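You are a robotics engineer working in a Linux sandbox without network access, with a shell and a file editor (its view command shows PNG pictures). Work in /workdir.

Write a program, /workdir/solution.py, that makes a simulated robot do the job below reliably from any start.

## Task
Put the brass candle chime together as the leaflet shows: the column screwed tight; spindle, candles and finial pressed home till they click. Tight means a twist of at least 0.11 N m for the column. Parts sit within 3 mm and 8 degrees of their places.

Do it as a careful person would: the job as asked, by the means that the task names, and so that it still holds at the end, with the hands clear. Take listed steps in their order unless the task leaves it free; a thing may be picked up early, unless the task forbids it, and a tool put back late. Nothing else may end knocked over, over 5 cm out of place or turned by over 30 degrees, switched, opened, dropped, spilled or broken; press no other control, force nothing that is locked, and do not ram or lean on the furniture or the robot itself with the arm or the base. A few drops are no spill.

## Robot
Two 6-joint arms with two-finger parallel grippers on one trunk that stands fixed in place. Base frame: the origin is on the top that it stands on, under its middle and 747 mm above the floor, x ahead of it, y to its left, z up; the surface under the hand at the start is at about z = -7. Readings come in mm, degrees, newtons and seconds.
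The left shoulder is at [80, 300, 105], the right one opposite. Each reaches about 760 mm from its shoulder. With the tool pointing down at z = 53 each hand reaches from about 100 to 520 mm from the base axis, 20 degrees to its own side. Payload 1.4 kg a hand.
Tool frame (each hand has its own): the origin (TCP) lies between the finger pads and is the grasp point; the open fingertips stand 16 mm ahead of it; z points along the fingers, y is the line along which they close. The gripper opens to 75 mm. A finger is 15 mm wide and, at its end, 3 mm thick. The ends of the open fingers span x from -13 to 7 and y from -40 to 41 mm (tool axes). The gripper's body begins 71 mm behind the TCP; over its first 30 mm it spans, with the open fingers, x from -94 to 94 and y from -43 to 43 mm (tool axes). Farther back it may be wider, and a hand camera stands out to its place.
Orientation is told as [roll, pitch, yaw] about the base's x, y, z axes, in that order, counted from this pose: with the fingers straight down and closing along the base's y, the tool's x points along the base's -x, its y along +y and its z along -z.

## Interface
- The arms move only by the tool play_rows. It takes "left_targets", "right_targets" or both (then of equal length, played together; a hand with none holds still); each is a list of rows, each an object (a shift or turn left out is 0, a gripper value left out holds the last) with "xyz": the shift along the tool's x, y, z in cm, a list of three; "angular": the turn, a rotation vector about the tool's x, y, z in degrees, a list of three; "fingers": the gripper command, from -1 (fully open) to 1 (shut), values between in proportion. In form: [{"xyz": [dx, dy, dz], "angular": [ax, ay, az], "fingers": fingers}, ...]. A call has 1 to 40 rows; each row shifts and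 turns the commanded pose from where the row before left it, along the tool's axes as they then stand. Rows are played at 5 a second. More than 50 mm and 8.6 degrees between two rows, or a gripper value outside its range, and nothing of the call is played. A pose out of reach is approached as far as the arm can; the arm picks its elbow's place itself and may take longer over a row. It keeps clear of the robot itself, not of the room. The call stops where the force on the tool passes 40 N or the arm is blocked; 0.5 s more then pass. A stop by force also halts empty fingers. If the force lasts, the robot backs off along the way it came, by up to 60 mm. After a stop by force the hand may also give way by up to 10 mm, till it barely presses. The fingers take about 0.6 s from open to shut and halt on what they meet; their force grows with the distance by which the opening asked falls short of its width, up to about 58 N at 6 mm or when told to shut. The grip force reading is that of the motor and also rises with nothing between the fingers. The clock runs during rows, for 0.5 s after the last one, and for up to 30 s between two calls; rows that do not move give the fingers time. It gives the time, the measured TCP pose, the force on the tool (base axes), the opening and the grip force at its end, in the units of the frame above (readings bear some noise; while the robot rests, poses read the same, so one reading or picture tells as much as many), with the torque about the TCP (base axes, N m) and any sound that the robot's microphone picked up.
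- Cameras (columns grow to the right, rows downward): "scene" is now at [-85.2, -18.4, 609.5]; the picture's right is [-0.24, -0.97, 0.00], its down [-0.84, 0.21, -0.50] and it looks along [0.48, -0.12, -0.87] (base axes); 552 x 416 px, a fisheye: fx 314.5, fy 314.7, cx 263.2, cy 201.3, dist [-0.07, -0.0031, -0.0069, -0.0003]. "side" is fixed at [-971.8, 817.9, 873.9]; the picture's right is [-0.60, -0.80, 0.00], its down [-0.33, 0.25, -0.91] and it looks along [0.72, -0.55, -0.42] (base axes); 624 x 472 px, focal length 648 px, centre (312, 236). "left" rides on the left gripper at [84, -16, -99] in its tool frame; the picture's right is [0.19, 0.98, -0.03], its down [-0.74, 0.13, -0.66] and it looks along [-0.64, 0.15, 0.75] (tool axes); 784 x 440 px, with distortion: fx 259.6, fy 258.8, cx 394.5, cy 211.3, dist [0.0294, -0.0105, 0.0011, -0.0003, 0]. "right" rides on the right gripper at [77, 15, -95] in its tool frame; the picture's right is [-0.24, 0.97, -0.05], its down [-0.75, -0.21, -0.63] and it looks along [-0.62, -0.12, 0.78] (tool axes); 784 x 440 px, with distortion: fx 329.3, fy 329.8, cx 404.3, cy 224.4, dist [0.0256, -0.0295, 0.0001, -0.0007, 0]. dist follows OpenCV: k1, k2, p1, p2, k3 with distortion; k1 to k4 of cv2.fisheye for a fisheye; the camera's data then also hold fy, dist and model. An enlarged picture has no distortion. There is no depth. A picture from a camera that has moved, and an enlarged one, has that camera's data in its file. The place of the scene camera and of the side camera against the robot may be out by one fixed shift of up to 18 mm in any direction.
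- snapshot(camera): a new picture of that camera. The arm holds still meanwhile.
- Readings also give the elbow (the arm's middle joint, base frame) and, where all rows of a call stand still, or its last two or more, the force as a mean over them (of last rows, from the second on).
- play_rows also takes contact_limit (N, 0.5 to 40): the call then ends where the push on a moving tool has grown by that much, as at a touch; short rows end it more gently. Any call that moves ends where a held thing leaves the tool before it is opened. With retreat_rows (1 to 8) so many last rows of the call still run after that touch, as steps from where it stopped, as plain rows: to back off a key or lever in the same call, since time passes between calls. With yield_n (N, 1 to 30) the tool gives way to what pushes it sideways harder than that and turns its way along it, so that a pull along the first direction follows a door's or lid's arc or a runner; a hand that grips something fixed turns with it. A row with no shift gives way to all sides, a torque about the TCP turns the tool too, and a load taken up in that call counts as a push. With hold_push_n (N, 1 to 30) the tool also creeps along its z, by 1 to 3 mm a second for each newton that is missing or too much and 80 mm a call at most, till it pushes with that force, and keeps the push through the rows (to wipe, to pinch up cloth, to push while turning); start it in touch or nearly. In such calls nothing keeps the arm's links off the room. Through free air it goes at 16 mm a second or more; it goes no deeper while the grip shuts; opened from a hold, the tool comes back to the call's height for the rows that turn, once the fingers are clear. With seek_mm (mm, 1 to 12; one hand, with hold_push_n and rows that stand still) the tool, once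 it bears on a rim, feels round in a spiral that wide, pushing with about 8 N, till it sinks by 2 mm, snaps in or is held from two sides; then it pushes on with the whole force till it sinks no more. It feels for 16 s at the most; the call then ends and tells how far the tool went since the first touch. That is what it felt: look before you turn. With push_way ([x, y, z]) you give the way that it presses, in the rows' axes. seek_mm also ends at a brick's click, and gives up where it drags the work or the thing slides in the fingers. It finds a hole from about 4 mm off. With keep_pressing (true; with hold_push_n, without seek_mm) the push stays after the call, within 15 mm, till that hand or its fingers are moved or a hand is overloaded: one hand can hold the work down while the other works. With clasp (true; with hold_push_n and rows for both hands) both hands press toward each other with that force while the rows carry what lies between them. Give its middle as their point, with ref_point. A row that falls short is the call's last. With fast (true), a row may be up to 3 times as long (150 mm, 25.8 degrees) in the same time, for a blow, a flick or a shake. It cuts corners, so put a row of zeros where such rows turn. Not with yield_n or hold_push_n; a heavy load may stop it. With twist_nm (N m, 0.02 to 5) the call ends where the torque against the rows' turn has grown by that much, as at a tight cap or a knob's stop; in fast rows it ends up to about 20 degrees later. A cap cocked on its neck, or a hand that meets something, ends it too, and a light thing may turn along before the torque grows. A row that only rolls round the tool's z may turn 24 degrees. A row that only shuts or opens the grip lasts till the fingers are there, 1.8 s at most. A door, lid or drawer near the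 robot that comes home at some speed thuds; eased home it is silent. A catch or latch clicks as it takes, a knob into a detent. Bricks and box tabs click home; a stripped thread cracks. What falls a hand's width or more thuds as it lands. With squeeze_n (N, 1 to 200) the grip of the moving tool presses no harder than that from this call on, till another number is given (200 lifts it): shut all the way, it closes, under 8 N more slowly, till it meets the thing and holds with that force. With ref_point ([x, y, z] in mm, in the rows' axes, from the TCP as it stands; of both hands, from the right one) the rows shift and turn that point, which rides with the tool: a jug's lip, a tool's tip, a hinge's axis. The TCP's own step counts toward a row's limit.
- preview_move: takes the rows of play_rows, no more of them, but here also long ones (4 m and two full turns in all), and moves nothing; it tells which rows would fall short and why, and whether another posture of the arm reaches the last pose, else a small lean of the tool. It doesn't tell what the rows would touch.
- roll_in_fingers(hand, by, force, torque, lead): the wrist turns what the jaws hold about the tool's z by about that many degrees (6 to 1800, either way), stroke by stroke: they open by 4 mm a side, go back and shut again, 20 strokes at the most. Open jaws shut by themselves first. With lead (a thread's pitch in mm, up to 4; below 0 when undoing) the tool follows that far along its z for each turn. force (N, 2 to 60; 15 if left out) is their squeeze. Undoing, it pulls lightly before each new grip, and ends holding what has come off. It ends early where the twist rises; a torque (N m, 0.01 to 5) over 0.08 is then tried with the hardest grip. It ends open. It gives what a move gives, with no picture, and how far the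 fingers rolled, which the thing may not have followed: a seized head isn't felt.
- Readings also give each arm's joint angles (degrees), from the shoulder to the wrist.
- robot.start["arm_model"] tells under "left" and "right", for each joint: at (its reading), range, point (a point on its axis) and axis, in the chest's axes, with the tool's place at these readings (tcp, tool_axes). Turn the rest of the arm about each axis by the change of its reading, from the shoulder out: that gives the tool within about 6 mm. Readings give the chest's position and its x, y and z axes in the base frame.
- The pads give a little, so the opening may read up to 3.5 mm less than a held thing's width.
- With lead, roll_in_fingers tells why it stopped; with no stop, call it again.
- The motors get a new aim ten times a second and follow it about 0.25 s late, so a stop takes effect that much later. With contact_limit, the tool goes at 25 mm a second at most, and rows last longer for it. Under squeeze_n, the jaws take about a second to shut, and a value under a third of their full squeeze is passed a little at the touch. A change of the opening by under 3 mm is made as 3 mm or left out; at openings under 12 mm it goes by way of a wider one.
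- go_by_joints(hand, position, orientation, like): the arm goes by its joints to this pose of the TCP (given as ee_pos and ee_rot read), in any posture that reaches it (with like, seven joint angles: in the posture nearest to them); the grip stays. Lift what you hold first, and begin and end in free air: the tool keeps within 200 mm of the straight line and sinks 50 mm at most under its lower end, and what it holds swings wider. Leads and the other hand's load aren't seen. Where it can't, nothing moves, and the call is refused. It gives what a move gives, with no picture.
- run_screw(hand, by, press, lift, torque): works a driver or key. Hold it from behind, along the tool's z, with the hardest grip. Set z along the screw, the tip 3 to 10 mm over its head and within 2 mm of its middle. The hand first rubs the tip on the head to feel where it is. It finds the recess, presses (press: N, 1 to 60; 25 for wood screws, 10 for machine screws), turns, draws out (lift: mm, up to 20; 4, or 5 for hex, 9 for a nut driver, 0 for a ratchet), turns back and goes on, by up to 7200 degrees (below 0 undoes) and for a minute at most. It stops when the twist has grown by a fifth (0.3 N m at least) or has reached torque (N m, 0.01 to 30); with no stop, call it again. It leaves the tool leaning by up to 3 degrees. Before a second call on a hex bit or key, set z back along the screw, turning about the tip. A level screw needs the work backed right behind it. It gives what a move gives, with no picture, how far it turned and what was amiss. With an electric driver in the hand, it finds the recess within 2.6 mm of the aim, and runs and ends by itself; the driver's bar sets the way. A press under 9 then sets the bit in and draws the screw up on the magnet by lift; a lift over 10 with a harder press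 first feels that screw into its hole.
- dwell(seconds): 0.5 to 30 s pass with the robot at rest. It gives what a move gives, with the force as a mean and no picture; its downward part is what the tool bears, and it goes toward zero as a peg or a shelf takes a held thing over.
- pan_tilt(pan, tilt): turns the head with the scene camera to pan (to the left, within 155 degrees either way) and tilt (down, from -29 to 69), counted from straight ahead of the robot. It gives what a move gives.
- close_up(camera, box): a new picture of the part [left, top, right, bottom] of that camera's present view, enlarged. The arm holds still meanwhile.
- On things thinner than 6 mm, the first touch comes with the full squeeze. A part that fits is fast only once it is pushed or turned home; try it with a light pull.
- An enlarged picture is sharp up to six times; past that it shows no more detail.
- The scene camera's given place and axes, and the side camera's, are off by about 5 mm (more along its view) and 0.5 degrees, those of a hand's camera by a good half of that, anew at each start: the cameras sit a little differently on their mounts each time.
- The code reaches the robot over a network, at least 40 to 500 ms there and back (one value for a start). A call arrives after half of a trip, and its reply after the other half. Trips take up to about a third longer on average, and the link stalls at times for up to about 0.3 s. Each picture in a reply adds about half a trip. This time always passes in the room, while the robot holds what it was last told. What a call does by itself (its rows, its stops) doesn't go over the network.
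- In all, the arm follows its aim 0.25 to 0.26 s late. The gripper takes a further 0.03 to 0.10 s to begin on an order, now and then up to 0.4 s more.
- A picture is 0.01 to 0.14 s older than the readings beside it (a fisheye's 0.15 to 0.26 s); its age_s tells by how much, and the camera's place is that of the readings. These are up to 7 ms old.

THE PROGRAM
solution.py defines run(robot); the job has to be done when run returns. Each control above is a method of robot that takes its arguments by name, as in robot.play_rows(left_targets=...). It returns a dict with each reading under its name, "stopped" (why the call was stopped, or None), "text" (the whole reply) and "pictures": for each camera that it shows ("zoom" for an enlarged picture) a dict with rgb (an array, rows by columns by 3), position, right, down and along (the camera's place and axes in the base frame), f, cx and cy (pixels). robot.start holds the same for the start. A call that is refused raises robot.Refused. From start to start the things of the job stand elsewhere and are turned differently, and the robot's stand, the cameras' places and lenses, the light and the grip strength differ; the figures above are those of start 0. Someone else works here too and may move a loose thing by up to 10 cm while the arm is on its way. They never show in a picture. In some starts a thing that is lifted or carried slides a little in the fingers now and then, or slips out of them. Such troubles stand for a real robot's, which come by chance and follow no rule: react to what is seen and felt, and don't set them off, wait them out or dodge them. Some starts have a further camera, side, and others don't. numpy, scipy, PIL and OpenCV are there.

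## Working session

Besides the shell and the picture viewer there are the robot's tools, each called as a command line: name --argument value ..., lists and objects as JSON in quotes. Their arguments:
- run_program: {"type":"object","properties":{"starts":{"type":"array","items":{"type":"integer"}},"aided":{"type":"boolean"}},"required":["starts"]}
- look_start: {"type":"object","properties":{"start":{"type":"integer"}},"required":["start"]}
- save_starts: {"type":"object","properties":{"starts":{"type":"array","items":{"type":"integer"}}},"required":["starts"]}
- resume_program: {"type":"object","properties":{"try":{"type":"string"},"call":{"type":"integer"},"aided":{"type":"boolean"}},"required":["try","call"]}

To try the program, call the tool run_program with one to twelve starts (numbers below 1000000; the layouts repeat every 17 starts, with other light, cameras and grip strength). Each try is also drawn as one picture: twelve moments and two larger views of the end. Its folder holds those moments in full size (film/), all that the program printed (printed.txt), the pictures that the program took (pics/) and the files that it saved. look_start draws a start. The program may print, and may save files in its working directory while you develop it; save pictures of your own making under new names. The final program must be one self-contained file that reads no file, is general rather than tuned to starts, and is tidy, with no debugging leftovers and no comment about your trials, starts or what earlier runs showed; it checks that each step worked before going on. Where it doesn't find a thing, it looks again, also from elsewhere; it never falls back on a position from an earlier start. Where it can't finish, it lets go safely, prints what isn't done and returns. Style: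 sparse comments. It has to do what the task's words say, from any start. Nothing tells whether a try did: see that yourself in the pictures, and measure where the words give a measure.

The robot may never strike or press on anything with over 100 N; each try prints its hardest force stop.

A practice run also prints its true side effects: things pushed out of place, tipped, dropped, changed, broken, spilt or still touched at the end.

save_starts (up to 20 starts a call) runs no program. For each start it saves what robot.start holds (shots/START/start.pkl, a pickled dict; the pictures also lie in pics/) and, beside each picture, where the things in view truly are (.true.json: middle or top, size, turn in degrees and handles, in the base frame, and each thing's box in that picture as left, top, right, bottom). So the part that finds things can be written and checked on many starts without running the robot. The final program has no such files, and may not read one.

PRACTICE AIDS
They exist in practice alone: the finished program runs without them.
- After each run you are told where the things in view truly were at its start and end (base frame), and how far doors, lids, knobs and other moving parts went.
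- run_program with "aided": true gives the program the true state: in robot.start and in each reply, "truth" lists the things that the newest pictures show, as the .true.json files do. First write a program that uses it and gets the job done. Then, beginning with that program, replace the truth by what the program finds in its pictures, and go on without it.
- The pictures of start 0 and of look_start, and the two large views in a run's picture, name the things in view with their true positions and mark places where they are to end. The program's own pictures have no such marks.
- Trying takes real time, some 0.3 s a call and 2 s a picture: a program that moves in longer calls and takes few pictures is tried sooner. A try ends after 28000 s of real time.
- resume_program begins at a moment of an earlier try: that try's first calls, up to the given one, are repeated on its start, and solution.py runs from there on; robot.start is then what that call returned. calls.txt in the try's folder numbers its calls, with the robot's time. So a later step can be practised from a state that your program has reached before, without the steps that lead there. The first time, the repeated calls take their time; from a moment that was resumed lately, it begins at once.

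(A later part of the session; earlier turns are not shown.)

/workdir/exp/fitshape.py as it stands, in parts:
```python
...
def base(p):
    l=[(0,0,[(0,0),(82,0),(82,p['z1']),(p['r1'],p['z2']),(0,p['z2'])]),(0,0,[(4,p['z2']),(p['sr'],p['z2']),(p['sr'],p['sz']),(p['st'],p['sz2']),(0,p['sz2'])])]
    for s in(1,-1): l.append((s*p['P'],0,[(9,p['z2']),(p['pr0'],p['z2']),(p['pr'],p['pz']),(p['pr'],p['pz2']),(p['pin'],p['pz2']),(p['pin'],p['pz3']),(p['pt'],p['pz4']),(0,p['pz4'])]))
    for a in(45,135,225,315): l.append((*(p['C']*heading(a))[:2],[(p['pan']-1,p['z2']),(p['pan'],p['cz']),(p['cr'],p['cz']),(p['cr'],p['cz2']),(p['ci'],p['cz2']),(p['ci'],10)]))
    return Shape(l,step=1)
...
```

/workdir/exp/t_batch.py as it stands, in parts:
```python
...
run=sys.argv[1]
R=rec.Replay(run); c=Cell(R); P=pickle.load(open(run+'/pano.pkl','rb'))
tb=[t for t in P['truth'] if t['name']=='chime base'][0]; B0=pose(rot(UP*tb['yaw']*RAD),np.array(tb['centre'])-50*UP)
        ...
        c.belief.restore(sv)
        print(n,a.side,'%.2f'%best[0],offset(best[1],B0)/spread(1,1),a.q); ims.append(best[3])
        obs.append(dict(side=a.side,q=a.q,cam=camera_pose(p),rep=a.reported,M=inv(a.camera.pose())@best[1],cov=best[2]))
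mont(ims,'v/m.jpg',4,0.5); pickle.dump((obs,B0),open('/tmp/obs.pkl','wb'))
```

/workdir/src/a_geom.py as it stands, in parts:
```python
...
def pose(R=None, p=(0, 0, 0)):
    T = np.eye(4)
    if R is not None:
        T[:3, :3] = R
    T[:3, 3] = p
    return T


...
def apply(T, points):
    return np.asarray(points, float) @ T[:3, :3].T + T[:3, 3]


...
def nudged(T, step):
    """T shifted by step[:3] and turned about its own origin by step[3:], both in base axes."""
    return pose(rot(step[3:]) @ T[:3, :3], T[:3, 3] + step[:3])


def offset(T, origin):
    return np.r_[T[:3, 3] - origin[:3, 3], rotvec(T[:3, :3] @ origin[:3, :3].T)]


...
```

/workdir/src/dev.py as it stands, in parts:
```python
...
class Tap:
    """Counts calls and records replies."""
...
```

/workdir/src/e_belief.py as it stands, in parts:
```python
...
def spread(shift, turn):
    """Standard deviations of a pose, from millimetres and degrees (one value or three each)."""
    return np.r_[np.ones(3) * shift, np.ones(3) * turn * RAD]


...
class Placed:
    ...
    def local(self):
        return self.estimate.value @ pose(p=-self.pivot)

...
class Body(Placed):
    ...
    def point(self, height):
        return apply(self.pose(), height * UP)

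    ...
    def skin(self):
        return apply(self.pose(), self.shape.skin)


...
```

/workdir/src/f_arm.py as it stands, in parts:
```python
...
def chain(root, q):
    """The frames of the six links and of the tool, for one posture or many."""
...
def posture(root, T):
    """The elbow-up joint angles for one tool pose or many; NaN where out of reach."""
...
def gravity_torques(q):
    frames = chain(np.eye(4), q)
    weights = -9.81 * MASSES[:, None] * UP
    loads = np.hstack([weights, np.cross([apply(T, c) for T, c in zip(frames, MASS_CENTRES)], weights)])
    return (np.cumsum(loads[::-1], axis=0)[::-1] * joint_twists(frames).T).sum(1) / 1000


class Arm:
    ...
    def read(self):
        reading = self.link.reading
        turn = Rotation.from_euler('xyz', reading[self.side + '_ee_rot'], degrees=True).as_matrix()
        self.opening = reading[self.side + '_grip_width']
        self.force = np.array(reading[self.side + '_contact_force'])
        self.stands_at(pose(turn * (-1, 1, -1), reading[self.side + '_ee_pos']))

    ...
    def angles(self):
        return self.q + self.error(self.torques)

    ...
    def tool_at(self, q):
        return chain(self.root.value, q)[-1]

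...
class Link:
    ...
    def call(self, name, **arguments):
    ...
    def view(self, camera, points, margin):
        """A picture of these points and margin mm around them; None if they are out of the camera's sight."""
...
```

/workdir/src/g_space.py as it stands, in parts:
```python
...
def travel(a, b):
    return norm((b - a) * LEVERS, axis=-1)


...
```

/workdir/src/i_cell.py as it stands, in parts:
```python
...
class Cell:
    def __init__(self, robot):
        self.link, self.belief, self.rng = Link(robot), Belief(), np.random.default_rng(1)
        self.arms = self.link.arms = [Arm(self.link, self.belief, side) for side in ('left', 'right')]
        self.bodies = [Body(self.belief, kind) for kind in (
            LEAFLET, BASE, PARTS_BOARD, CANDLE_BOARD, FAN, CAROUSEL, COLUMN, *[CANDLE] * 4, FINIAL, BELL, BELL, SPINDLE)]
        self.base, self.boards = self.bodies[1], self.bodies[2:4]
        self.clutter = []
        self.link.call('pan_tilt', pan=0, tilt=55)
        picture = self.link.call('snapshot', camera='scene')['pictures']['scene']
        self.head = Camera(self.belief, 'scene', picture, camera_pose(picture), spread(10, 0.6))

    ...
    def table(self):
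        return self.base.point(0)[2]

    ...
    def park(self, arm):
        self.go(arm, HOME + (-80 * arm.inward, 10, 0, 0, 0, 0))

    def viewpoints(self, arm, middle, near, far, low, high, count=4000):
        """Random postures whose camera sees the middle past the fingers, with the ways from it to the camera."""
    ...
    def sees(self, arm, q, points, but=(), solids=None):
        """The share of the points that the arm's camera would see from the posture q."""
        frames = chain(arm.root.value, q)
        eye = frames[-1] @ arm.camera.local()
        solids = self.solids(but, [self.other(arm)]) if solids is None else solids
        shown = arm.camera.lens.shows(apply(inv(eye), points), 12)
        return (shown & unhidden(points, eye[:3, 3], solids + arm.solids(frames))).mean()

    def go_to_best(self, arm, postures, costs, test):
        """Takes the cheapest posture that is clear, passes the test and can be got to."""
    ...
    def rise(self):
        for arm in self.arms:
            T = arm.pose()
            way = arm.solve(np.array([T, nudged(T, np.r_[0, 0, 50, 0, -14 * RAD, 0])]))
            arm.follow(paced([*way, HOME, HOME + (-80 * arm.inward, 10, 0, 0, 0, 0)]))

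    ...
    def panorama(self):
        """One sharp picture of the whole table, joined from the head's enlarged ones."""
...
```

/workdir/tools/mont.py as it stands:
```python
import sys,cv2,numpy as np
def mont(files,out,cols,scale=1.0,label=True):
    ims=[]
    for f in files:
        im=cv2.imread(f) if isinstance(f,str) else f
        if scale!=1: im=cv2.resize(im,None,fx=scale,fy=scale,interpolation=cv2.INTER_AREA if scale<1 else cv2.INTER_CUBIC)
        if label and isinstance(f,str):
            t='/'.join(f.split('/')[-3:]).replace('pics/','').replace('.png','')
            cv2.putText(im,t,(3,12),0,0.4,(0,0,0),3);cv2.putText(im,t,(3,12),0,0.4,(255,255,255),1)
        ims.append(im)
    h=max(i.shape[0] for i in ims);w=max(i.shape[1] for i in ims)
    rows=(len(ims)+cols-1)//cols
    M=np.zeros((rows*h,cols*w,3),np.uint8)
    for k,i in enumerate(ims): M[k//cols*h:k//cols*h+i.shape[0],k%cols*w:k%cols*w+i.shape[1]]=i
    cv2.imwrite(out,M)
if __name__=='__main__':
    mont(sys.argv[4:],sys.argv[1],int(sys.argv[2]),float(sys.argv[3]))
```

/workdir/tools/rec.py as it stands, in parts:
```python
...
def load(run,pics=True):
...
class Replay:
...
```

```bash
cd /workdir && cat > /tmp/t.py <<'E'
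import sys; sys.path[:0]=['/workdir/src','/workdir/tools']
from i_cell import *; import rec,pickle
from scipy.optimize import least_squares
R=rec.Replay('runs/008_start17'); c=Cell(R); OBS,B0=pickle.load(open('/tmp/obs.pkl','rb'))
def P(x): return pose(rot(x[3:]*RAD),x[:3])
for a in c.arms[::-1]:
 obs=[o for o in OBS if o['side']==a.side]; eye=a.camera.local()
 for o in obs: o['tq']=gravity_torques(o['q']); o['qq']=posture(a.mount,o['cam']@inv(eye))
 for mode in ('none','rot','aff','bias2','scale'):
  def res(x,pr=False):
    out=[x]; ex=x[24:]
    for o in obs:
        q=o['qq']+x[:6]*4+a.flex.value*o['tq']+a.LASH*np.tanh(o['tq']/.03); M=o['M'].copy()
        root=a.mount@P(x[6:12]*[20,20,20,2,2,.01]);T=chain(root,q)[-1]; d=T[:3,3]-[300,-150,200]
        if mode=='rot': T[:3,3]+=np.cross(ex[:3]*.03,d)
        if mode=='aff': T[:3,3]+=ex.reshape(3,3)@d*.03
        if mode=='bias2': T[:3,3]=chain(root,q+3*ex[:6])[-1][:3,3]
        if mode=='scale': T[:3,3]+=ex[0]*(T[:3,3]-chain(root,o['qq'])[-1][:3,3])
        e=offset(T@eye@P(x[12:18]*[4,4,4,.5,.5,.5])@M@pose(p=20*UP),B0@P(x[18:24]*[1,1,1,.01,.01,.5])@pose(p=20*UP))
        if pr: print(e/spread(1,1))
        out.append(e/spread(.7,.2))
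    return np.concatenate(out)
  s=least_squares(res,np.zeros(33));print(a.side,mode,round(s.cost,1),s.x[24:],s.x[:6]*4,s.x[6:12]*[20,20,20,2,2,0],s.x[12:15]*4,s.x[23]*.5);res(s.x,s.cost<40 and a.side=='right')
E
python3 /tmp/t.py
```

```text
right none 152.0 [0. 0. 0. 0. 0. 0. 0. 0. 0.] [-0.71  0.91 -0.81  4.98  2.08 -1.88] [17.94 -0.45 -7.94 -0.61 -1.25 -0.  ] [ 2.36 -0.41  1.96] -0.022518280026276035
right rot 114.5 [ 0.58 -0.61 -0.51  0.    0.    0.    0.    0.    0.  ] [-0.68  1.29 -0.74  4.66  2.3  -1.72] [17.67 -2.45 -5.6  -0.78 -1.45 -0.  ] [ 1.76 -1.03  2.43] -0.02705647981846285
right aff 41.2 [ 1.46  0.22 -1.64 -0.42 -0.8   0.36  0.18  0.13  0.33] [-0.74  0.99 -1.15  5.19  1.96 -2.01] [ 19.6   -0.23 -10.39  -0.51  -1.13  -0.  ] [ 3.2   0.7  -0.46] -0.024408561859592552
right bias2 132.1 [-0.28 -0.06 -0.25  0.41 -0.19  0.69  0.    0.    0.  ] [-0.66  1.17  0.16  3.7   2.4  -1.6 ] [16.88  2.47 -7.05 -0.93 -1.39 -0.  ] [1.2  0.03 1.39] -0.014918067192067336
right scale 151.5 [0.05 0.   0.   0.   0.   0.   0.   0.   0.  ] [-1.1   0.97 -0.84  4.92  2.06 -1.92] [16.92  1.   -7.49 -0.6  -1.21  0.  ] [ 2.36 -0.32  1.95] -0.38381127389786107
left none 11.5 [0. 0. 0. 0. 0. 0. 0. 0. 0.] [-0.55  0.34  0.2  -3.46  2.14 -2.01] [-10.39  -2.3    1.62  -0.02  -1.01  -0.  ] [ 0.92 -0.58  3.84] -0.045712560903438657
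left rot 9.8 [ 0.19 -0.02 -0.16  0.    0.    0.    0.    0.    0.  ] [-0.62  0.24  0.19 -3.36  2.23 -2.03] [-10.43  -2.76   0.66  -0.03  -0.97  -0.  ] [ 0.99 -0.57  3.71] -0.04588037562774127
left aff 4.4 [-0.12 -0.21  0.85 -0.25  0.01  0.19  0.43  0.05  0.56] [-0.61  0.4  -0.16 -3.27  2.3  -1.95] [-10.28  -2.62   1.1   -0.    -0.84  -0.  ] [ 0.45 -0.34  3.2 ] -0.04495073798709634
left bias2 7.7 [-0.07  0.14  0.14 -0.29 -0.23  0.2   0.    0.    0.  ] [-0.64 -0.2  -0.22 -2.51  2.4  -1.89] [-7.89 -1.22  0.9  -0.14 -0.79 -0.  ] [ 0.77 -0.74  3.61] -0.029937359853064508
left scale 10.4 [-0.17  0.    0.    0.    0.    0.    0.    0.    0.  ] [-0.19  0.66  0.45 -4.05  2.31 -1.88] [-13.05  -3.91   3.35  -0.1   -0.83  -0.  ] [ 0.84 -0.44  3.66] 0.34842851409585657
```

```bash
cd /workdir && cat > solution.py <<'E'
import sys,pickle,json,glob,os; sys.path.insert(0,'/workdir/src')
from i_cell import *
def run(robot):
    c=Cell(dev.Tap(robot)); head0=c.head.pose(); c.rise(); v=c.panorama()
    cv2.imwrite('pano.png',v.rgb[...,::-1])
    truth=c.link.call('snapshot',camera='scene')['truth']
    for a in c.arms: c.link.view(a.camera,apply(a.pose(),box([4],[-40,40],[15])),12)
    left=list(truth)
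    for b in c.bodies:
        t=[t for t in left if t['name'].endswith(b.kind.name)]
        if not t: continue
        t=t[0]; left.remove(t)
        R=rot(UP*(t['yaw']+90*(b.kind is LEAFLET))*RAD)
        p=np.array(t['centre'])-R@b.shape.middle
        if b.kind is LEAFLET: p=p-R@[29,0,0]
        if b in c.boards: p[2]=t['foot_top_z'][0]
        b.put(pose(R,p),spread(10,(0.01,0.01,2))); b.known=True
    pickle.dump(dict(f=v.f,centre=v.centre,head0=head0,head=c.head.pose(),base=c.base.pose(),truth=truth),open('pano.pkl','wb'))
    for arm in c.arms[::-1]:
        postures, _ = c.viewpoints(arm, c.base.point(25), 190, 400, 28, 85, 30000)
        tools = arm.tool_at(postures)[:, :3, 3]
        postures = postures[(tools[:, 2] > c.table() + 160) & (tools[:, 2] < 330)]
        marks, visited = c.base.skin()[::25], [arm.angles()]
        for k in range(36 if arm.side=='right' else 14):
            costs = 0.1 * travel(postures, arm.angles())
            costs -= norm((postures[:, None] - visited) * (1.5, 1, 1, 1, 1, 0.7), axis=2).min(1)
            if not c.go_to_best(arm, postures, costs, lambda q: c.sees(arm, q, marks, [c.base]) > 0.85): break
            visited.append(arm.angles())
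            c.link.view(arm.camera,c.base.skin(),25)
        c.park(arm)
E
```

```text
(no output)
```

run_program --starts '[17,19]' --aided true

```text
start 17: the program ran to its end; ended at 287 s after 116 calls; force stops 0; side effects: none; picture: runs/009_start17/film.png
truly, at the start (base frame, mm): chime base middle [267.0, -133.0, 43.0], turned 76.0 degrees; boat carousel middle [148.0, -434.0, 33.0], turned -176.0 degrees; fan wheel middle [325.0, -442.0, 13.0], turned -73.0 degrees; bell middle [357.0, 238.0, 8.0], turned 14.0 degrees; bell middle [339.0, 19.0, 16.0], turned -107.0 degrees; column middle [105.0, -534.0, 5.0], turned -136.0 degrees; spindle middle [359.0, -294.0, 58.0], turned -84.0 degrees; finial middle [276.0, -251.0, 9.0], turned 92.0 degrees; chime candle middle [192.0, 123.0, 43.0], turned 101.0 degrees; chime candle middle [249.0, 136.0, 43.0], turned -118.0 degrees; chime candle middle [177.0, 47.0, 43.0], turned 120.0 degrees; chime candle middle [243.0, 28.0, 43.0], turned -95.0 degrees; brass parts board middle [293.0, -381.0, 5.0], turned -84.0 degrees; leaflet middle [529.0, -116.0, 125.0], turned -84.0 degrees; candle board middle [248.0, 91.0, 5.0], turned -91.0 degrees; yellow napkin middle [251.0, 529.0, 8.0], its own corners [[134.0, 572.0, -3.0], [172.0, 485.0, -7.0], [310.0, 434.0, -4.0], [282.0, 587.0, -3.0]], 33% lying open
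truly, at the end (base frame, mm): chime base middle [267.0, -133.0, 43.0], turned 76.0 degrees; boat carousel middle [148.0, -434.0, 33.0], turned -176.0 degrees; fan wheel middle [325.0, -442.0, 13.0], turned -73.0 degrees; bell middle [357.0, 238.0, 8.0], turned 14.0 degrees; bell middle [339.0, 19.0, 16.0], turned -107.0 degrees; column middle [105.0, -534.0, 5.0], turned -136.0 degrees; spindle middle [359.0, -294.0, 58.0], turned -84.0 degrees; finial middle [276.0, -251.0, 9.0], turned 92.0 degrees; chime candle middle [192.0, 123.0, 43.0], turned 101.0 degrees; chime candle middle [249.0, 136.0, 43.0], turned -118.0 degrees; chime candle middle [177.0, 47.0, 43.0], turned 120.0 degrees; chime candle middle [243.0, 28.0, 43.0], turned -95.0 degrees; yellow napkin middle [251.0, 529.0, 8.0], its own corners [[134.0, 572.0, -3.0], [172.0, 485.0, -7.0], [310.0, 434.0, -4.0], [282.0, 587.0, -3.0]], 33% lying open; orange t-shirt middle [184.0, -787.0, 28.0], its own corners (two of the hem, then the upper outer ends) [[139.0, -794.0, -4.0], [180.0, -800.0, -6.0], [232.0, -858.0, -6.0], [161.0, -686.0, -6.0]], the middle of its top edge [237.0, -771.0, -1.0], 20% lying open; brass parts board middle [293.0, -381.0, 5.0], turned -84.0 degrees

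start 19: the program ran to its end; ended at 281 s after 117 calls; force stops 0; side effects: none; picture: runs/009_start19/film.png
truly, at the start (base frame, mm): chime base middle [313.0, -23.0, 42.0], turned 82.0 degrees; boat carousel middle [232.0, -382.0, 40.0], turned 168.0 degrees; fan wheel middle [341.0, -381.0, 12.0], turned -70.0 degrees; bell middle [132.0, 189.0, 7.0], turned -130.0 degrees; bell middle [410.0, 352.0, 7.0], turned -18.0 degrees; column middle [385.0, -132.0, 4.0], turned 1.0 degrees; spindle middle [386.0, -241.0, 57.0], turned -95.0 degrees; finial middle [354.0, -220.0, 9.0], turned -170.0 degrees; chime candle middle [228.0, 205.0, 42.0], turned 101.0 degrees; chime candle middle [297.0, 237.0, 42.0], turned -116.0 degrees; chime candle middle [238.0, 139.0, 42.0], turned 1.0 degrees; chime candle middle [308.0, 148.0, 42.0], turned 31.0 degrees; brass parts board middle [304.0, -314.0, 4.0], turned -95.0 degrees; candle board middle [302.0, 193.0, 4.0], turned -83.0 degrees; leaflet middle [557.0, -7.0, 125.0], turned -89.0 degrees; yellow napkin middle [274.0, 610.0, 8.0], its own corners [[158.0, 653.0, -4.0], [195.0, 567.0, -8.0], [333.0, 515.0, -5.0], [305.0, 669.0, -4.0]], 33% lying open
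truly, at the end (base frame, mm): chime base middle [313.0, -23.0, 42.0], turned 82.0 degrees; boat carousel middle [232.0, -382.0, 40.0], turned 168.0 degrees; fan wheel middle [341.0, -381.0, 12.0], turned -70.0 degrees; bell middle [132.0, 189.0, 7.0], turned -130.0 degrees; bell middle [410.0, 352.0, 7.0], turned -18.0 degrees; column middle [385.0, -132.0, 4.0], turned 1.0 degrees; spindle middle [386.0, -241.0, 57.0], turned -95.0 degrees; finial middle [354.0, -220.0, 9.0], turned -170.0 degrees; chime candle middle [228.0, 205.0, 42.0], turned 101.0 degrees; chime candle middle [297.0, 237.0, 42.0], turned -116.0 degrees; chime candle middle [238.0, 139.0, 42.0], turned 1.0 degrees; chime candle middle [308.0, 148.0, 42.0], turned 31.0 degrees; orange t-shirt middle [206.0, -706.0, 27.0], its own corners (two of the hem, then the upper outer ends) [[161.0, -713.0, -5.0], [202.0, -718.0, -7.0], [254.0, -776.0, -7.0], [183.0, -604.0, -7.0]], the middle of its top edge [259.0, -690.0, -1.0], 20% lying open; yellow napkin middle [274.0, 610.0, 8.0], its own corners [[158.0, 653.0, -4.0], [195.0, 567.0, -8.0], [333.0, 515.0, -5.0], [305.0, 669.0, -4.0]], 33% lying open; brass parts board middle [304.0, -314.0, 4.0], turned -95.0 degrees
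```

```bash
cd /workdir && sed -i "s#'/tmp/obs.pkl'#run+'/obs.pkl'#; s#print(n,a.side,'%.2f'%best\[0\],offset(best\[1\],B0)/spread(1,1),a.q)#print('%.2f'%best[0],end=' ')#; s#obs.append(dict(#obs.append(dict(sup=best[0],#" exp/t_batch.py && (python3 exp/t_batch.py runs/009_start17 & python3 exp/t_batch.py runs/009_start19; wait); cat > exp/t_kin.py <<'E'
import sys; sys.path[:0]=['/workdir/src','/workdir/tools']
from i_cell import *; import rec,pickle
from scipy.optimize import least_squares
run=sys.argv[1]
R=rec.Replay(run); c=Cell(R); OBS,B0=pickle.load(open(run+'/obs.pkl','rb'))
def P(x): return pose(rot(x[3:]*RAD),x[:3])
for a in c.arms[::-1]:
 obs=[o for o in OBS if o['side']==a.side and o['sup']>.62]; eye=a.camera.local()
 for o in obs: o['tq']=gravity_torques(o['q']); o['qq']=posture(a.mount,o['cam']@inv(eye))
 for mode in sys.argv[2:]:
  def res(x,pr=False):
    out=[x]; ex=x[24:]
    for o in obs:
        q=o['qq']+x[:6]*4+a.flex.value*o['tq']+a.LASH*np.tanh(o['tq']/.03); M=o['M'].copy()
        root=a.mount@P(x[6:12]*[20,20,20,2,2,.01]);T=chain(root,q)[-1]; d=T[:3,3]-[300,-150,200]
        if mode=='rot': T[:3,3]+=np.cross(ex[:3]*.03,d)
        if mode=='aff': T[:3,3]+=ex.reshape(3,3)@d*.03
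        if mode=='bias2': T[:3,3]=chain(root,q+3*ex[:6])[-1][:3,3]
        e=offset(T@eye@P(x[12:18]*[4,4,4,.5,.5,.5])@M@pose(p=20*UP),B0@P(x[18:24]*[1,1,1,.01,.01,.5])@pose(p=20*UP))
        if pr: print(e/spread(1,1),o['q'].round(),o['rep'][:3,3].round())
        out.append(e/spread(.7,.2))
    return np.concatenate(out)
  s=least_squares(res,np.zeros(33));print(a.side,len(obs),mode,round(s.cost,1),s.x[24:],s.x[:6]*4,s.x[6:12]*[20,20,20,2,2,0],s.x[12:15]*4,s.x[23]*.5);res(s.x,mode=='none' and a.side=='right')
E
python3 exp/t_kin.py runs/009_start17 none aff; python3 exp/t_kin.py runs/009_start19 no aff
```

```text
0.84 0.81 0.84 0.78 0.73 0.79 0.76 0.86 0.82 0.77 0.73 0.73 0.81 0.73 0.75 0.79 0.80 0.81 0.83 0.83 0.82 0.84 0.89 0.82 0.84 0.79 0.82 0.89 0.80 0.79 0.87 0.81 0.76 0.74 0.82 0.72 0.70 0.76 0.83 0.81 0.74 0.81 0.79 0.77 0.73 0.79 0.78 0.78 0.79 0.72 0.79 0.76 0.78 0.75 0.83 0.80 0.78 0.76 0.70 0.70 0.81 0.73 0.87 0.80 0.75 0.80 0.72 0.73 0.74 0.75 0.76 0.78 0.81 0.75 0.70 0.74 0.70 0.75 0.71 0.76 0.74 0.78 0.80 0.86 0.79 0.75 0.75 0.82 0.73 0.77 0.81 0.86 0.80 0.71 0.72 0.77 0.73 0.85 0.84 0.76 right 36 none 371.5 [0. 0. 0. 0. 0. 0. 0. 0. 0.] [-0.73  0.73  0.32  4.18  1.93 -2.04] [18.67  0.52 -4.43 -0.37 -1.32 -0.  ] [3.36 0.34 1.95] -0.021475610593559354
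[-1.95  0.87 -0.79  0.19  0.02  0.08] [127. -33.  28.  83. -51. -88.] [ 97. -90. 268.]
[-0.9   0.4   0.55 -0.04  0.05 -0.14] [ 40. -24.  31.  49. -10. 106.] [288. -89. 178.]
[-0.53  1.29  0.66  0.34  0.14 -0.08] [  26.  -26.   10.   78.   -1. -113.] [ 304. -232.  262.]
[ 0.79 -0.55  0.47  0.15 -0.35  0.06] [ -7. -45.  35.  77.  55.  16.] [ 165. -168.  231.]
[ 4.16 -0.17  0.14  0.2  -0.06  0.26] [ -20.  -71.   69.   34.   57. -106.] [ 278. -255.  164.]
[ 0.92 -1.42  1.71  0.01 -0.11  0.03] [-28. -25.  25.  82.  27. -91.] [ 243. -357.  166.]
[-1.78 -0.24 -0.42 -0.08  0.23  0.13] [-21.  17.  -5.  81.  32. 111.] [ 435. -316.  170.]
[-2.38  0.02  0.5  -0.15  0.25  0.14] [20. 15. -0. 81. 34. 21.] [ 287. -106.  160.]
[-3.57  2.17 -0.88  0.04  0.08  0.  ] [ 72.  19.  -1.  83. -45. -38.] [282. -66. 174.]
[-1.69  1.57  0.15  0.29  0.09 -0.28] [ 64.  18. -16.  81. -15.  59.] [218.  17. 163.]
[ 0.74  1.11  0.39  0.28 -0.12 -0.07] [102. -40.  22.  77. -43. 110.] [102. -94. 254.]
[ 1.45  0.49  0.4  -0.34 -0.29  0.22] [ 78. -42.  25.  78.  -1.  21.] [  77. -162.  199.]
[ 0.59 -0.61 -0.3  -0.05 -0.07 -0.23] [  71.  -62.   64.   29.  -30. -100.] [ 243. -146.  184.]
[-1.58  0.15 -0.55 -0.55  0.55 -0.08] [ 35. -59.  49.  53. -17. -52.] [ 246. -271.  169.]
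[-0.29 -3.03 -2.2  -0.78  0.27  0.29] [ 28. -65.  40.  67.  16.  39.] [ 135. -179.  197.]
[ 0.98 -1.38  0.56  0.48 -0.06  0.11] [-15. -66.  63.  38.  44.  97.] [ 249. -199.  197.]
[ 5.26 -3.88 -2.01 -0.39 -0.3  -0.39] [-58. -16.  50.  76.  63.  54.] [ 263. -312.  168.]
[-1.33 -1.14 -0.25  0.08 -0.01  0.17] [-24. -14.  38.  51.  59.  76.] [ 332. -239.  194.]
[-0.15 -0.2   0.58  0.06 -0.06  0.24] [  9. -28.  19.  76.  32. 104.] [ 252. -142.  260.]
[ 0.22  1.4   1.12  0.15 -0.01  0.2 ] [  5. -20.  18.  79.  -1. -26.] [ 250. -306.  176.]
[-2.79 -0.61  0.02  0.16  0.25  0.15] [  7.  -7.  23.  80.  53. -30.] [ 224. -158.  172.]
[-1.71 -1.3   0.14 -0.01  0.04  0.  ] [-2. -1. 25. 67. 57. 29.] [ 290. -158.  177.]
[-1.98 -1.61 -0.23 -0.05  0.37 -0.06] [-9. -5. 18. 81. 47. 79.] [ 308. -186.  217.]
[-0.67  0.74 -0.34 -0.08  0.14  0.15] [11. 10. -3. 79. 13. 99.] [ 379. -158.  174.]
[-1.12  0.72  0.51 -0.09 -0.11 -0.02] [ 43.   7.  -2.  82.   2. 102.] [263. -44. 167.]
[-1.13  1.05  0.82  0.09 -0.13  0.08] [ 45. -11.  18.  60.   9.  28.] [221. -72. 160.]
[-1.24  0.84  0.4   0.32  0.1  -0.11] [ 44.  -8.  17.  66. -13. -52.] [ 300. -165.  158.]
[-2.94  1.23 -0.27 -0.04  0.07  0.01] [  78.   -3.   20.   62.  -30. -112.] [241. -20. 164.]
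[ 8.47  0.37 -0.47  0.37 -0.4  -0.26] [ 97. -33.  53.  58. -65. -30.] [ 205. -167.  170.]
[ 3.68 -0.42 -0.26 -0.05 -0.28 -0.21] [  97.  -49.   42.   65.  -40. -104.] [ 180. -126.  227.]
[ 1.52 -1.16 -1.39 -0.38  0.15 -0.33] [ 63. -49.  32.  79. -23. -88.] [ 215. -228.  221.]
[-0.37  1.21  0.06 -0.04  0.25 -0.15] [ 54. -40.  25.  81. -32. -15.] [ 206. -264.  219.]
[ 0.12  1.82  1.2   0.15 -0.22  0.09] [ 55. -36.  31.  75. -14.  46.] [ 158. -177.  162.]
[-0.31  1.56  0.88  0.04 -0.22  0.06] [ 64. -24.  23.  82.  -6. 110.] [132. -99. 173.]
[-1.58  0.51  0.23 -0.05 -0.09 -0.01] [ 64. -27.  29.  52. -34. 106.] [240. -58. 204.]
[ 3.05 -1.8  -1.12 -0.26 -0.15 -0.06] [ 96. -57.  57.  40. -45.  81.] [125. -83. 162.]
right 36 aff 299.9 [ 0.46  0.6   0.53 -0.09 -0.17 -0.2  -0.06  0.12  0.04] [-0.64  0.74  0.53  3.94  2.01 -1.81] [20.2  -0.65 -3.09 -0.48 -1.39 -0.  ] [2.66 0.07 2.4 ] -0.02802773890821237
left 14 none 40.6 [0. 0. 0. 0. 0. 0. 0. 0. 0.] [-0.53  0.49  0.2  -3.6   2.19 -1.92] [-11.45  -1.12   2.84  -0.15  -0.88  -0.  ] [ 1.01 -1.64  4.43] -0.04831654859858272
left 14 aff 34.7 [-0.18 -0.02 -0.26 -0.09 -0.01  0.23 -0.03  0.33 -0.08] [-0.57  0.24  0.29 -3.54  2.3  -1.87] [-11.27  -2.44   0.9   -0.11  -0.73  -0.  ] [ 0.85 -1.18  3.43] -0.04981399654866122
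right 36 no 68.2 [0. 0. 0. 0. 0. 0. 0. 0. 0.] [ 0.53  0.23  0.11  0.27 -1.45  1.96] [ 3.67 -0.68 -0.89 -0.08 -0.91  0.  ] [-1.08 -1.67  0.79] -0.021268834994481692
right 36 aff 62.2 [ 0.   -0.   -0.12  0.18  0.05 -0.09 -0.04 -0.08  0.17] [ 0.5   0.17  0.26  0.14 -1.46  1.91] [ 3.45 -0.37 -0.13 -0.08 -0.86  0.  ] [-0.93 -1.7   0.82] -0.01931430407819105
left 14 no 24.6 [0. 0. 0. 0. 0. 0. 0. 0. 0.] [ 0.5   0.54 -0.42  0.63 -1.59  0.3 ] [ 0.94  2.24 -1.58  0.32 -1.1   0.  ] [0.42 2.16 2.05] 0.0017310950008289233
left 14 aff 17.6 [-0.04  0.14 -0.06 -0.1   0.27  0.1  -0.01 -0.13  0.16] [ 0.57  0.52 -0.35  0.57 -1.64  0.39] [-0.12  0.46 -0.61  0.32 -1.08  0.  ] [0.43 2.29 2.12] -0.008052846303725143
```

```bash
cd /workdir && cat > exp/t_kin.py <<'E'
import sys; sys.path[:0]=['/workdir/src','/workdir/tools']
from i_cell import *; import rec,pickle
from scipy.optimize import least_squares
run=sys.argv[1]
R=rec.Replay(run); c=Cell(R); OBS,B0=pickle.load(open(run+'/obs.pkl','rb'))
def P(x): return pose(rot(x[3:]*RAD),x[:3])
for a in c.arms[::-1]:
 obs=[o for o in OBS if o['side']==a.side and o['sup']>.62]; eye=a.camera.local()
 eye=nudged(eye,np.mean([offset(inv(o['rep'])@o['cam'],eye) for o in obs],0))
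 pq=np.array([-80*a.inward,-10,0,72,0,0])
 for o in obs: o['tq']=gravity_torques(o['q']); o['T']=o['cam']@inv(eye); o['dir']=np.sign(o['q']-pq); pq=o['q']
 TQ=np.array([o['tq'] for o in obs]);TT=np.array([o['T'] for o in obs]);D=np.array([o['dir'] for o in obs])
 for mode in sys.argv[2:]:
  def res(x,pr=False):
    out=[x]; ex=x[24:]; r=x[6:12]*[20,20,20,2,2,.01]
    if 'A' in mode: q=posture(a.mount@inv(P(r)),TT); root=a.mount
    else: q=posture(a.mount@inv(P(r*[1,1,1,0,0,0])),TT); root=a.mount@P(r*[0,0,0,1,1,1])
    q=q+x[:6]*4+a.flex.value*TQ+a.LASH*np.tanh(TQ/.03)
    if 'f' in mode: q=q+ex[:6]*[.03,.03,.05,.2,.2,.2]*TQ+ex[6:12]*.1*np.tanh(TQ/.03)+ex[12:18]*.1*D
    for o,T in zip(obs,chain(root,q)[-1]):
        e=offset(T@eye@P(x[12:18]*[4,4,4,.5,.5,.5])@o['M']@pose(p=20*UP),B0@P(x[18:24]*[1,1,1,.01,.01,.5])@pose(p=20*UP))
        if pr: print(e/spread(1,1),o['q'].round(),o['rep'][:3,3].round())
        out.append(e/spread(.7,.2))
    return np.concatenate(out)
  s=least_squares(res,np.zeros(42));print(a.side,len(obs),mode,round(s.cost,1),s.x[:6]*4,s.x[6:12]*[20,20,20,2,2,0],s.x[12:15]*4,s.x[18:21],s.x[23]*.5,'rms',s.fun[42:].reshape(-1,6).std(0)*[.7,.7,.7,.2,.2,.2]);res(s.x,'p' in mode and a.side=='right')
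  if 'f' in mode: print('    ',s.x[24:30]*[.03,.03,.05,.2,.2,.2],s.x[30:36]*.1,s.x[36:]*.1)
E
python3 exp/t_kin.py runs/009_start17 A B Af; python3 exp/t_kin.py runs/009_start19 A B Af
```

```text
right 36 A 308.8 [-1.03  1.06 -0.07  4.65  1.83 -2.1 ] [17.82  0.73 -5.48 -0.2  -1.72 -0.  ] [ 3.26 -0.26  2.59] [-0.84  0.82 -0.42] -0.15538171447654764 rms [2.15 1.27 0.91 0.18 0.22 0.15]
right 36 B 315.0 [-1.59  1.23 -0.28  4.79  1.8  -2.13] [14.42  2.53 -6.48 -0.18 -1.81 -0.  ] [ 3.23 -0.48  2.8 ] [-1.49  2.02 -0.42] -0.801855058825476 rms [2.18 1.25 0.85 0.18 0.23 0.16]
right 36 Af 251.5 [-0.97  0.99  0.07  4.93  1.83 -2.08] [18.17  0.78 -6.25 -0.3  -1.62 -0.  ] [3.23 0.02 2.22] [-0.61  0.62 -0.21] -0.13047547740896986 rms [1.97 1.06 0.73 0.17 0.18 0.15]
     [-0.   -0.03 -0.06  0.09 -0.04  0.  ] [ 0.    0.17  0.   -0.24 -0.13 -0.02] [-0.1   0.   -0.01 -0.06 -0.02 -0.03]
right 36 A 69.0 [ 0.19  0.22  0.1   0.29 -1.44  1.95] [ 2.15  1.19 -0.85 -0.09 -0.9   0.  ] [-1.08 -1.72  0.86] [ 0.43 -0.04 -0.  ] -0.34392278375841334 rms [0.59 0.66 0.6  0.14 0.12 0.15]
right 36 B 67.8 [ 0.13  0.25  0.1   0.27 -1.46  1.95] [ 1.78  1.59 -0.92 -0.07 -0.91  0.  ] [-1.08 -1.68  0.79] [ 0.46 -0.   -0.  ] -0.42389937519040005 rms [0.59 0.64 0.59 0.14 0.12 0.15]
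right 36 Af 28.6 [ 0.18  0.07 -0.17  0.45 -1.46  2.02] [ 2.18  1.23 -1.84 -0.15 -0.86  0.  ] [-1.06 -1.35  0.58] [0.31 0.07 0.02] -0.3861694855654682 rms [0.25 0.36 0.38 0.1  0.09 0.09]
     [-0.   -0.01  0.01 -0.01 -0.01 -0.02] [ 0.    0.18 -0.    0.   -0.04 -0.09] [-0.12 -0.   -0.   -0.   -0.03 -0.01]
left 14 A 24.9 [ 0.81  0.49 -0.32  0.54 -1.6   0.33] [-0.92  0.86 -1.29  0.32 -1.05  0.  ] [0.42 2.26 1.92] [0.02 0.25 0.02] 0.26869634277083143 rms [0.68 0.62 0.38 0.08 0.14 0.18]
left 14 B 24.5 [ 0.89  0.54 -0.42  0.61 -1.59  0.31] [-1.65  0.51 -1.5   0.33 -1.09  0.  ] [0.42 2.15 2.06] [-0.05  0.28  0.02] 0.3927831725905185 rms [0.65 0.59 0.42 0.08 0.14 0.18]
left 14 Af 8.8 [ 0.55  0.85 -0.72  0.71 -1.58  0.35] [ 0.25  2.52 -2.26  0.31 -1.02  0.  ] [0.15 2.41 1.91] [0.05 0.07 0.01] 0.01654858107304639 rms [0.25 0.23 0.28 0.06 0.11 0.07]
     [ 0.   -0.03 -0.    0.01 -0.11 -0.01] [-0.   -0.02 -0.    0.    0.02 -0.06] [-0.14 -0.01  0.01  0.02 -0.01 -0.02]
numpy/linalg/_linalg.py:2431: RuntimeWarning: invalid value encountered in det
  r = _umath_linalg.det(a, signature=signature)
Traceback (most recent call last):
  File "/workdir/exp/t_kin.py", line 25, in <module>
    s=least_squares(res,np.zeros(42));print(a.side,len(obs),mode,round(s.cost,1),s.x[:6]*4,s.x[6:12]*[20,20,20,2,2,0],s.x[12:15]*4,s.x[18:21],s.x[23]*.5,'rms',s.fun[42:].reshape(-1,6).std(0)*[.7,.7,.7,.2,.2,.2]);res(s.x,'p' in mode and a.side=='right')
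  File "/workdir/exp/t_kin.py", line 21, in res
    e=offset(T@eye@P(x[12:18]*[4,4,4,.5,.5,.5])@o['M']@pose(p=20*UP),B0@P(x[18:24]*[1,1,1,.01,.01,.5])@pose(p=20*UP))
  File "/workdir/src/a_geom.py", line 61, in offset
    return np.r_[T[:3, 3] - origin[:3, 3], rotvec(T[:3, :3] @ origin[:3, :3].T)]
                                           ~~~~~~^^^^^^^^^^^^^^^^^^^^^^^^^^^^^^
  File "/workdir/src/a_geom.py", line 32, in rotvec
    return Rotation.from_matrix(R).as_rotvec()
           ~~~~~~~~~~~~~~~~~~~~^^^
  File "scipy/spatial/transform/_rotation.pyx", line 1159, in scipy.spatial.transform._rotation.Rotation.from_matrix
numpy.linalg.LinAlgError: SVD did not converge
```

```bash
cd /workdir && cat > /tmp/t.py <<'E'
import sys; sys.path[:0]=['/workdir/src','/workdir/tools']
from i_cell import *; import rec,pickle
from scipy.optimize import least_squares
run=sys.argv[1]
R=rec.Replay(run); c=Cell(R); OBS,B0=pickle.load(open(run+'/obs.pkl','rb'))
def P(x): return pose(rot(x[3:]*RAD),x[:3])
a=c.arms[1]
obs=[o for o in OBS if o['side']==a.side and o['sup']>.62]; eye=a.camera.local()
eye=nudged(eye,np.mean([offset(inv(o['rep'])@o['cam'],eye) for o in obs],0))
pq=np.array([-80*a.inward,-10,0,72,0,0])
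for o in obs: o['tq']=gravity_torques(o['q']); o['T']=o['cam']@inv(eye); o['dir']=np.sign(o['q']-pq); pq=o['q']
TQ=np.array([o['tq'] for o in obs]);TT=np.array([o['T'] for o in obs]);D=np.array([o['dir'] for o in obs]);Q=posture(a.mount,TT)
def res(x):
    out=[x]; r=x[6:12]*[20,20,20,2,2,.01]
    q=Q+x[:6]*4+a.flex.value*TQ+(a.LASH+[0,.18,0,0,0,0])*np.tanh(TQ/.03)-D*[.12,0,0,0,0,0]
    for o,T in zip(obs,chain(a.mount@P(r),q)[-1]):
        e=offset(T@eye@P(x[12:18]*[4,4,4,.5,.5,.5])@o['M']@pose(p=20*UP),B0@P(x[18:24]*[1,1,1,.01,.01,.5])@pose(p=20*UP))
        out.append(e/spread(.4,.1))
    return np.concatenate(out)
s=least_squares(res,np.zeros(24)); J=s.jac; r=s.fun; print(s.cost)
pb=apply(B0,20*UP); F={}
def add(name,f): F[name]=np.r_[np.zeros(24),np.concatenate([f(i)/spread(.4,.1) for i in range(len(obs))])]
FR=[chain(a.mount,q) for q in Q]
def tw(T,ax): return np.r_[np.cross(T[:3,ax],pb-T[:3,3]),T[:3,ax]]*RAD
for k in range(7):
    for ax in range(3):
        add(f'shift{k}{ax}',lambda i:np.r_[FR[i][k][:3,ax],0,0,0]); add(f'turn{k}{ax}',lambda i:tw(FR[i][k],ax))
        for j in range(6): add(f'turn{k}{ax}*tq{j}',lambda i:tw(FR[i][k],ax)*TQ[i,j])
for k in range(6):
    for j in range(6):
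        for nm,g in (('q',lambda i:Q[i,j]*RAD),('sin',lambda i:np.sin(Q[i,j]*RAD)),('cos',lambda i:np.cos(Q[i,j]*RAD)),('sin2',lambda i:np.sin(2*Q[i,j]*RAD)),('cos2',lambda i:np.cos(2*Q[i,j]*RAD)),('dir',lambda i:D[i,j]),('sg',lambda i:np.sign(TQ[i,j]))):
            add(f'j{k}*{nm}{j}',lambda i:tw(FR[i][k],JOINTS[k][1])*g(i))
            if k<3: add(f'xyz{k}*{nm}{j}',lambda i:np.eye(6)[k]*g(i))
for k in range(3):
    for j in range(3): add(f'aff{k}{j}',lambda i:np.eye(6)[k]*TT[i,j,3]/100)
names=[]
for it in range(8):
    Qm=np.linalg.qr(J)[0]; rr=r-Qm@(Qm.T@r); sc={}
    for n,f in F.items():
        g=f-Qm@(Qm.T@f); sc[n]=(g@rr)**2/(g@g+1e-3)/2
    top=sorted(sc,key=sc.get)[::-1][:4]; names.append(top[0]); J=np.column_stack([J,F[top[0]]])
    print(round(rr@rr/2),[(n,round(sc[n])) for n in top],-np.linalg.lstsq(J,r)[0][24:])
E
python3 /tmp/t.py runs/009_start17; python3 /tmp/t.py runs/009_start19
```

```text
1154.440125129327
1154 [('xyz0*cos22', 333), ('xyz0*cos2', 310), ('xyz0*q2', 298), ('xyz0*sin2', 278)] [3.93]
821 [('xyz0*cos0', 131), ('j4*q0', 123), ('xyz0*sin3', 123), ('xyz0*cos23', 115)] [3.83 3.43]
690 [('j4*q0', 75), ('xyz0*sin3', 75), ('xyz0*cos23', 69), ('j4*sin0', 59)] [4.22 2.81 0.32]
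615 [('xyz0*sin3', 40), ('xyz0*cos23', 35), ('xyz0*q3', 22), ('aff01', 22)] [ 5.99  2.48  0.24 -8.25]
574 [('j4*sin5', 28), ('j4*q5', 25), ('j4*cos20', 25), ('turn30*tq5', 22)] [ 6.37  2.41  0.24 -9.82  0.17]
546 [('j4*cos20', 24), ('turn22*tq4', 19), ('j0*cos20', 18), ('turn50*tq1', 18)] [  6.71   2.33   0.16 -10.83   0.17  -0.15]
523 [('aff00', 21), ('j3*dir5', 20), ('turn50*tq1', 17), ('turn40*tq1', 17)] [  7.42   3.29   0.15 -13.18   0.15  -0.16  -0.98]
501 [('j3*dir5', 19), ('turn50*tq1', 19), ('turn40*tq1', 19), ('j1*dir2', 19)] [  7.61   3.31   0.15 -13.92   0.17  -0.17  -0.98  -0.06]
113.80968970738928
114 [('turn62*tq5', 10), ('turn50*tq5', 10), ('turn40*tq5', 10), ('turn61*tq1', 9)] [-2.71]
104 [('turn61*tq1', 9), ('j2*sin21', 8), ('j2*sin2', 7), ('j2*sin22', 7)] [-2.77  0.02]
95 [('j2*sin21', 11), ('j3*sin21', 10), ('j2*sin22', 9), ('j3*sin22', 9)] [-2.75  0.02 -0.07]
84 [('j4*cos5', 4), ('turn41*tq4', 4), ('turn62*tq1', 4), ('j5*q2', 4)] [-2.75  0.02 -0.07 -0.06]
80 [('turn62*tq1', 4), ('j5*q2', 4), ('turn50*tq1', 4), ('turn40*tq1', 4)] [-2.78  0.02 -0.07 -0.07 -0.01]
76 [('j4*sg4', 3), ('aff10', 2), ('j4*cos0', 2), ('j4*q4', 2)] [-2.77  0.02 -0.07 -0.06 -0.01 -0.03]
73 [('aff10', 3), ('turn20*tq5', 2), ('turn60*tq3', 2), ('turn60*tq2', 2)] [-2.76  0.02 -0.06 -0.07 -0.01 -0.03  0.23]
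70 [('j0*cos24', 2), ('turn20*tq5', 2), ('turn00*tq3', 2), ('j0*cos4', 2)] [-2.76  0.02 -0.06 -0.06 -0.01 -0.03  0.23  0.04]
```

```bash
cd /workdir && python3 - <<'E'
s=open('/tmp/t.py').read(); s=s[:s.index('pb=apply')]
s+='''
x=s.x; q=Q+x[:6]*4+a.flex.value*TQ+(a.LASH+[0,.18,0,0,0,0])*np.tanh(TQ/.03)-D*[.12,0,0,0,0,0]
rows=[]
for i,(o,T) in enumerate(zip(obs,chain(a.mount@P(x[6:12]*[0,0,0,2,2,.01]),q)[-1])):
    e=-s.fun[24+6*i:30+6*i]*spread(.4,.1/RAD)
    rows.append(np.r_[i,T[:3,3]-TT[i,:3,3],e[:3]+x[6:9]*20,e[3:],Q[i].round(),TT[i,:3,3].round(),TT[i,:3,2]])
rows=np.array(rows); np.set_printoptions(precision=1); print(rows[np.argsort(rows[:,4])])
'''
open('/tmp/t3.py','w').write(s)
E
python3 /tmp/t3.py runs/009_start17
```

```text
1154.440125129327
[[  28.    -0.   -11.3   -5.2   10.3    1.1   -4.3   -0.2    0.4    0.4   97.   -33.    53.    58.   -65.   -31.   206.  -167.   170.     0.9    0.2   -0.4]
 [  16.    -5.     4.9   10.3   14.2    4.2   -3.1    0.4    0.3    0.3  -57.   -16.    50.    76.    63.    54.   263.  -312.   168.     0.7    0.6   -0.4]
 [   4.    -9.4    5.5  -11.6   14.8    0.9   -5.6   -0.1    0.3   -0.3  -20.   -71.    69.    34.    57.  -106.   278.  -255.   165.     0.7    0.6   -0.3]
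 [  29.    -3.2   -9.4  -14.7   14.9    1.4   -5.5   -0.2    0.2    0.3   97.   -49.    42.    65.   -40.  -104.   180.  -126.   227.     0.6    0.5   -0.6]
 [  35.    -1.8  -13.7  -21.8   15.9    2.8   -4.2    0.     0.1    0.2   96.   -57.    57.    40.   -46.    81.   125.   -83.   162.     0.7    0.6   -0.4]
 [  30.   -12.    -9.7  -10.8   17.7    1.4   -4.8    0.2   -0.     0.2   63.   -49.    32.    79.   -23.   -88.   215.  -228.   221.     0.5    0.2   -0.8]
 [  11.    -9.   -18.2   -9.5   17.8   -0.    -6.2    0.1    0.3   -0.4   77.   -42.    25.    78.    -1.    21.    78.  -161.   199.     0.1    0.5   -0.9]
 [  10.    -3.   -15.7  -18.1   18.1   -0.1   -5.8   -0.5    0.     0.2  102.   -40.    22.    77.   -44.   110.   102.   -94.   254.     0.6    0.5   -0.6]
 [  15.   -11.6    4.4  -10.7   18.4    1.7   -6.    -0.4    0.3   -0.3  -15.   -66.    63.    38.    44.    98.   249.  -198.   197.     0.8    0.5   -0.4]
 [   3.   -15.3    3.1   -0.5   18.5    1.    -6.1   -0.1    0.6   -0.2   -7.   -45.    35.    77.    55.    16.   166.  -168.   231.     0.3    0.8   -0.5]
 [   5.   -15.5   11.8   -1.8   18.5    1.9   -6.7    0.     0.    -0.1  -28.   -25.    25.    82.    27.   -91.   244.  -357.   167.     0.3    0.3   -0.9]
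 [  12.    -5.7   -3.9  -18.    18.7    0.9   -5.6   -0.2    0.2    0.1   71.   -62.    65.    28.   -30.  -100.   243.  -145.   184.     0.7    0.5   -0.4]
 [  32.   -15.8  -15.3   -7.3   18.9   -0.4   -5.9   -0.     0.1    0.    55.   -36.    31.    75.   -14.    46.   158.  -177.   162.     0.4    0.1   -0.9]
 [  18.   -16.8   -0.4   -5.9   19.     1.3   -5.5   -0.    -0.    -0.1   10.   -28.    19.    76.    32.   104.   251.  -142.   260.     0.2    0.6   -0.8]
 [  33.   -13.8  -16.7   -8.4   19.1   -0.4   -5.8    0.1    0.2    0.1   64.   -24.    23.    81.    -6.   110.   132.   -99.   173.     0.2    0.1   -1. ]
 [  23.   -19.9   -3.    -1.5   19.3    0.2   -4.8    0.1   -0.2   -0.    11.     9.    -3.    79.    12.    99.   379.  -158.   174.     0.     0.2   -1. ]
 [  19.   -21.     1.4   -1.9   19.5   -1.1   -6.    -0.1   -0.1   -0.3    5.   -20.    18.    79.    -1.   -26.   250.  -306.   176.     0.2   -0.    -1. ]
 [  14.   -17.3   -5.   -13.8   19.8    3.4   -3.6    0.7   -0.1   -0.4   28.   -65.    40.    67.    16.    39.   135.  -179.   197.     0.5    0.6   -0.6]
 [  31.   -14.6  -11.1   -5.8   19.8   -1.    -6.1   -0.1   -0.1    0.    54.   -41.    25.    81.   -32.   -15.   206.  -264.   220.     0.6   -0.    -0.8]
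 [  24.   -16.7  -12.6   -4.7   19.8    0.2   -5.5    0.2    0.     0.1   43.     7.    -2.    82.     2.   102.   263.   -44.   167.     0.     0.1   -1. ]
 [   2.   -17.8   -1.4  -12.3   20.    -0.7   -5.6   -0.3   -0.2   -0.    25.   -26.    10.    78.    -1.  -113.   305.  -232.   263.     0.4    0.2   -0.9]
 [  25.   -15.3  -14.3   -7.9   20.     0.4   -5.6    0.     0.     0.    45.   -11.    18.    60.     9.    28.   221.   -72.   160.     0.2    0.4   -0.9]
 [  17.   -11.7    2.6    2.1   20.2    2.3   -4.7   -0.1   -0.    -0.1  -24.   -14.    38.    51.    59.    76.   331.  -239.   195.     0.5    0.7   -0.5]
 [   6.   -15.6    4.8    3.7   20.2    1.2   -4.8    0.1   -0.3    0.   -22.    17.    -5.    81.    32.   111.   435.  -316.   171.     0.2    0.5   -0.9]
 [   0.     1.6   -6.9  -12.8   20.3    0.6   -4.4   -0.1    0.     0.1  128.   -33.    28.    83.   -51.   -88.    97.   -90.   268.     0.5    0.6   -0.6]
 [   1.   -17.9   -9.3  -16.9   20.6   -0.1   -5.3    0.1   -0.1    0.    40.   -24.    31.    48.   -10.   106.   289.   -89.   178.     0.5    0.2   -0.8]
 [  34.   -11.2  -13.6  -20.2   20.6    0.7   -4.9    0.1    0.     0.1   64.   -27.    30.    52.   -34.   106.   240.   -59.   204.     0.7    0.2   -0.7]
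 [  26.   -15.9  -11.1   -6.5   20.7   -0.3   -5.3   -0.2   -0.2    0.    44.    -8.    17.    66.   -13.   -52.   300.  -165.   158.     0.3    0.    -0.9]
 [  13.   -13.9   -4.8  -13.3   20.9    0.1   -5.4    0.4   -0.3   -0.    34.   -59.    49.    53.   -17.   -53.   246.  -271.   169.     0.7    0.2   -0.7]
 [   7.   -14.3   -5.7    4.4   21.     1.3   -5.5    0.2   -0.4   -0.    20.    15.    -0.    81.    34.    21.   287.  -106.   160.    -0.3    0.5   -0.8]
 [  21.   -12.3   -0.1    5.    21.2    1.9   -5.     0.    -0.1   -0.1   -2.    -1.    25.    67.    57.    29.   290.  -158.   177.     0.     0.8   -0.5]
 [  22.   -13.     2.2    5.    21.3    2.    -4.8    0.1   -0.4   -0.1   -9.    -6.    18.    81.    47.    79.   308.  -186.   217.     0.1    0.7   -0.7]
 [   9.   -12.1  -18.2   -7.3   21.3   -1.1   -5.1   -0.2   -0.2    0.2   64.    18.   -16.    81.   -15.    59.   218.    17.   163.     0.3   -0.    -1. ]
 [  20.   -13.2   -1.1    5.1   21.4    2.1   -4.7   -0.1   -0.3   -0.     7.    -7.    23.    81.    53.   -30.   224.  -158.   172.    -0.2    0.8   -0.6]
 [  27.    -5.3  -15.4  -14.3   21.5   -0.1   -4.8    0.1   -0.1    0.1   78.    -3.    20.    62.   -30.  -112.   242.   -19.   164.     0.5    0.1   -0.8]
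 [   8.    -5.   -13.5   -2.9   22.3   -1.1   -4.1    0.1   -0.1    0.1   72.    19.    -1.    83.   -45.   -38.   282.   -66.   174.     0.6   -0.3   -0.7]]
```

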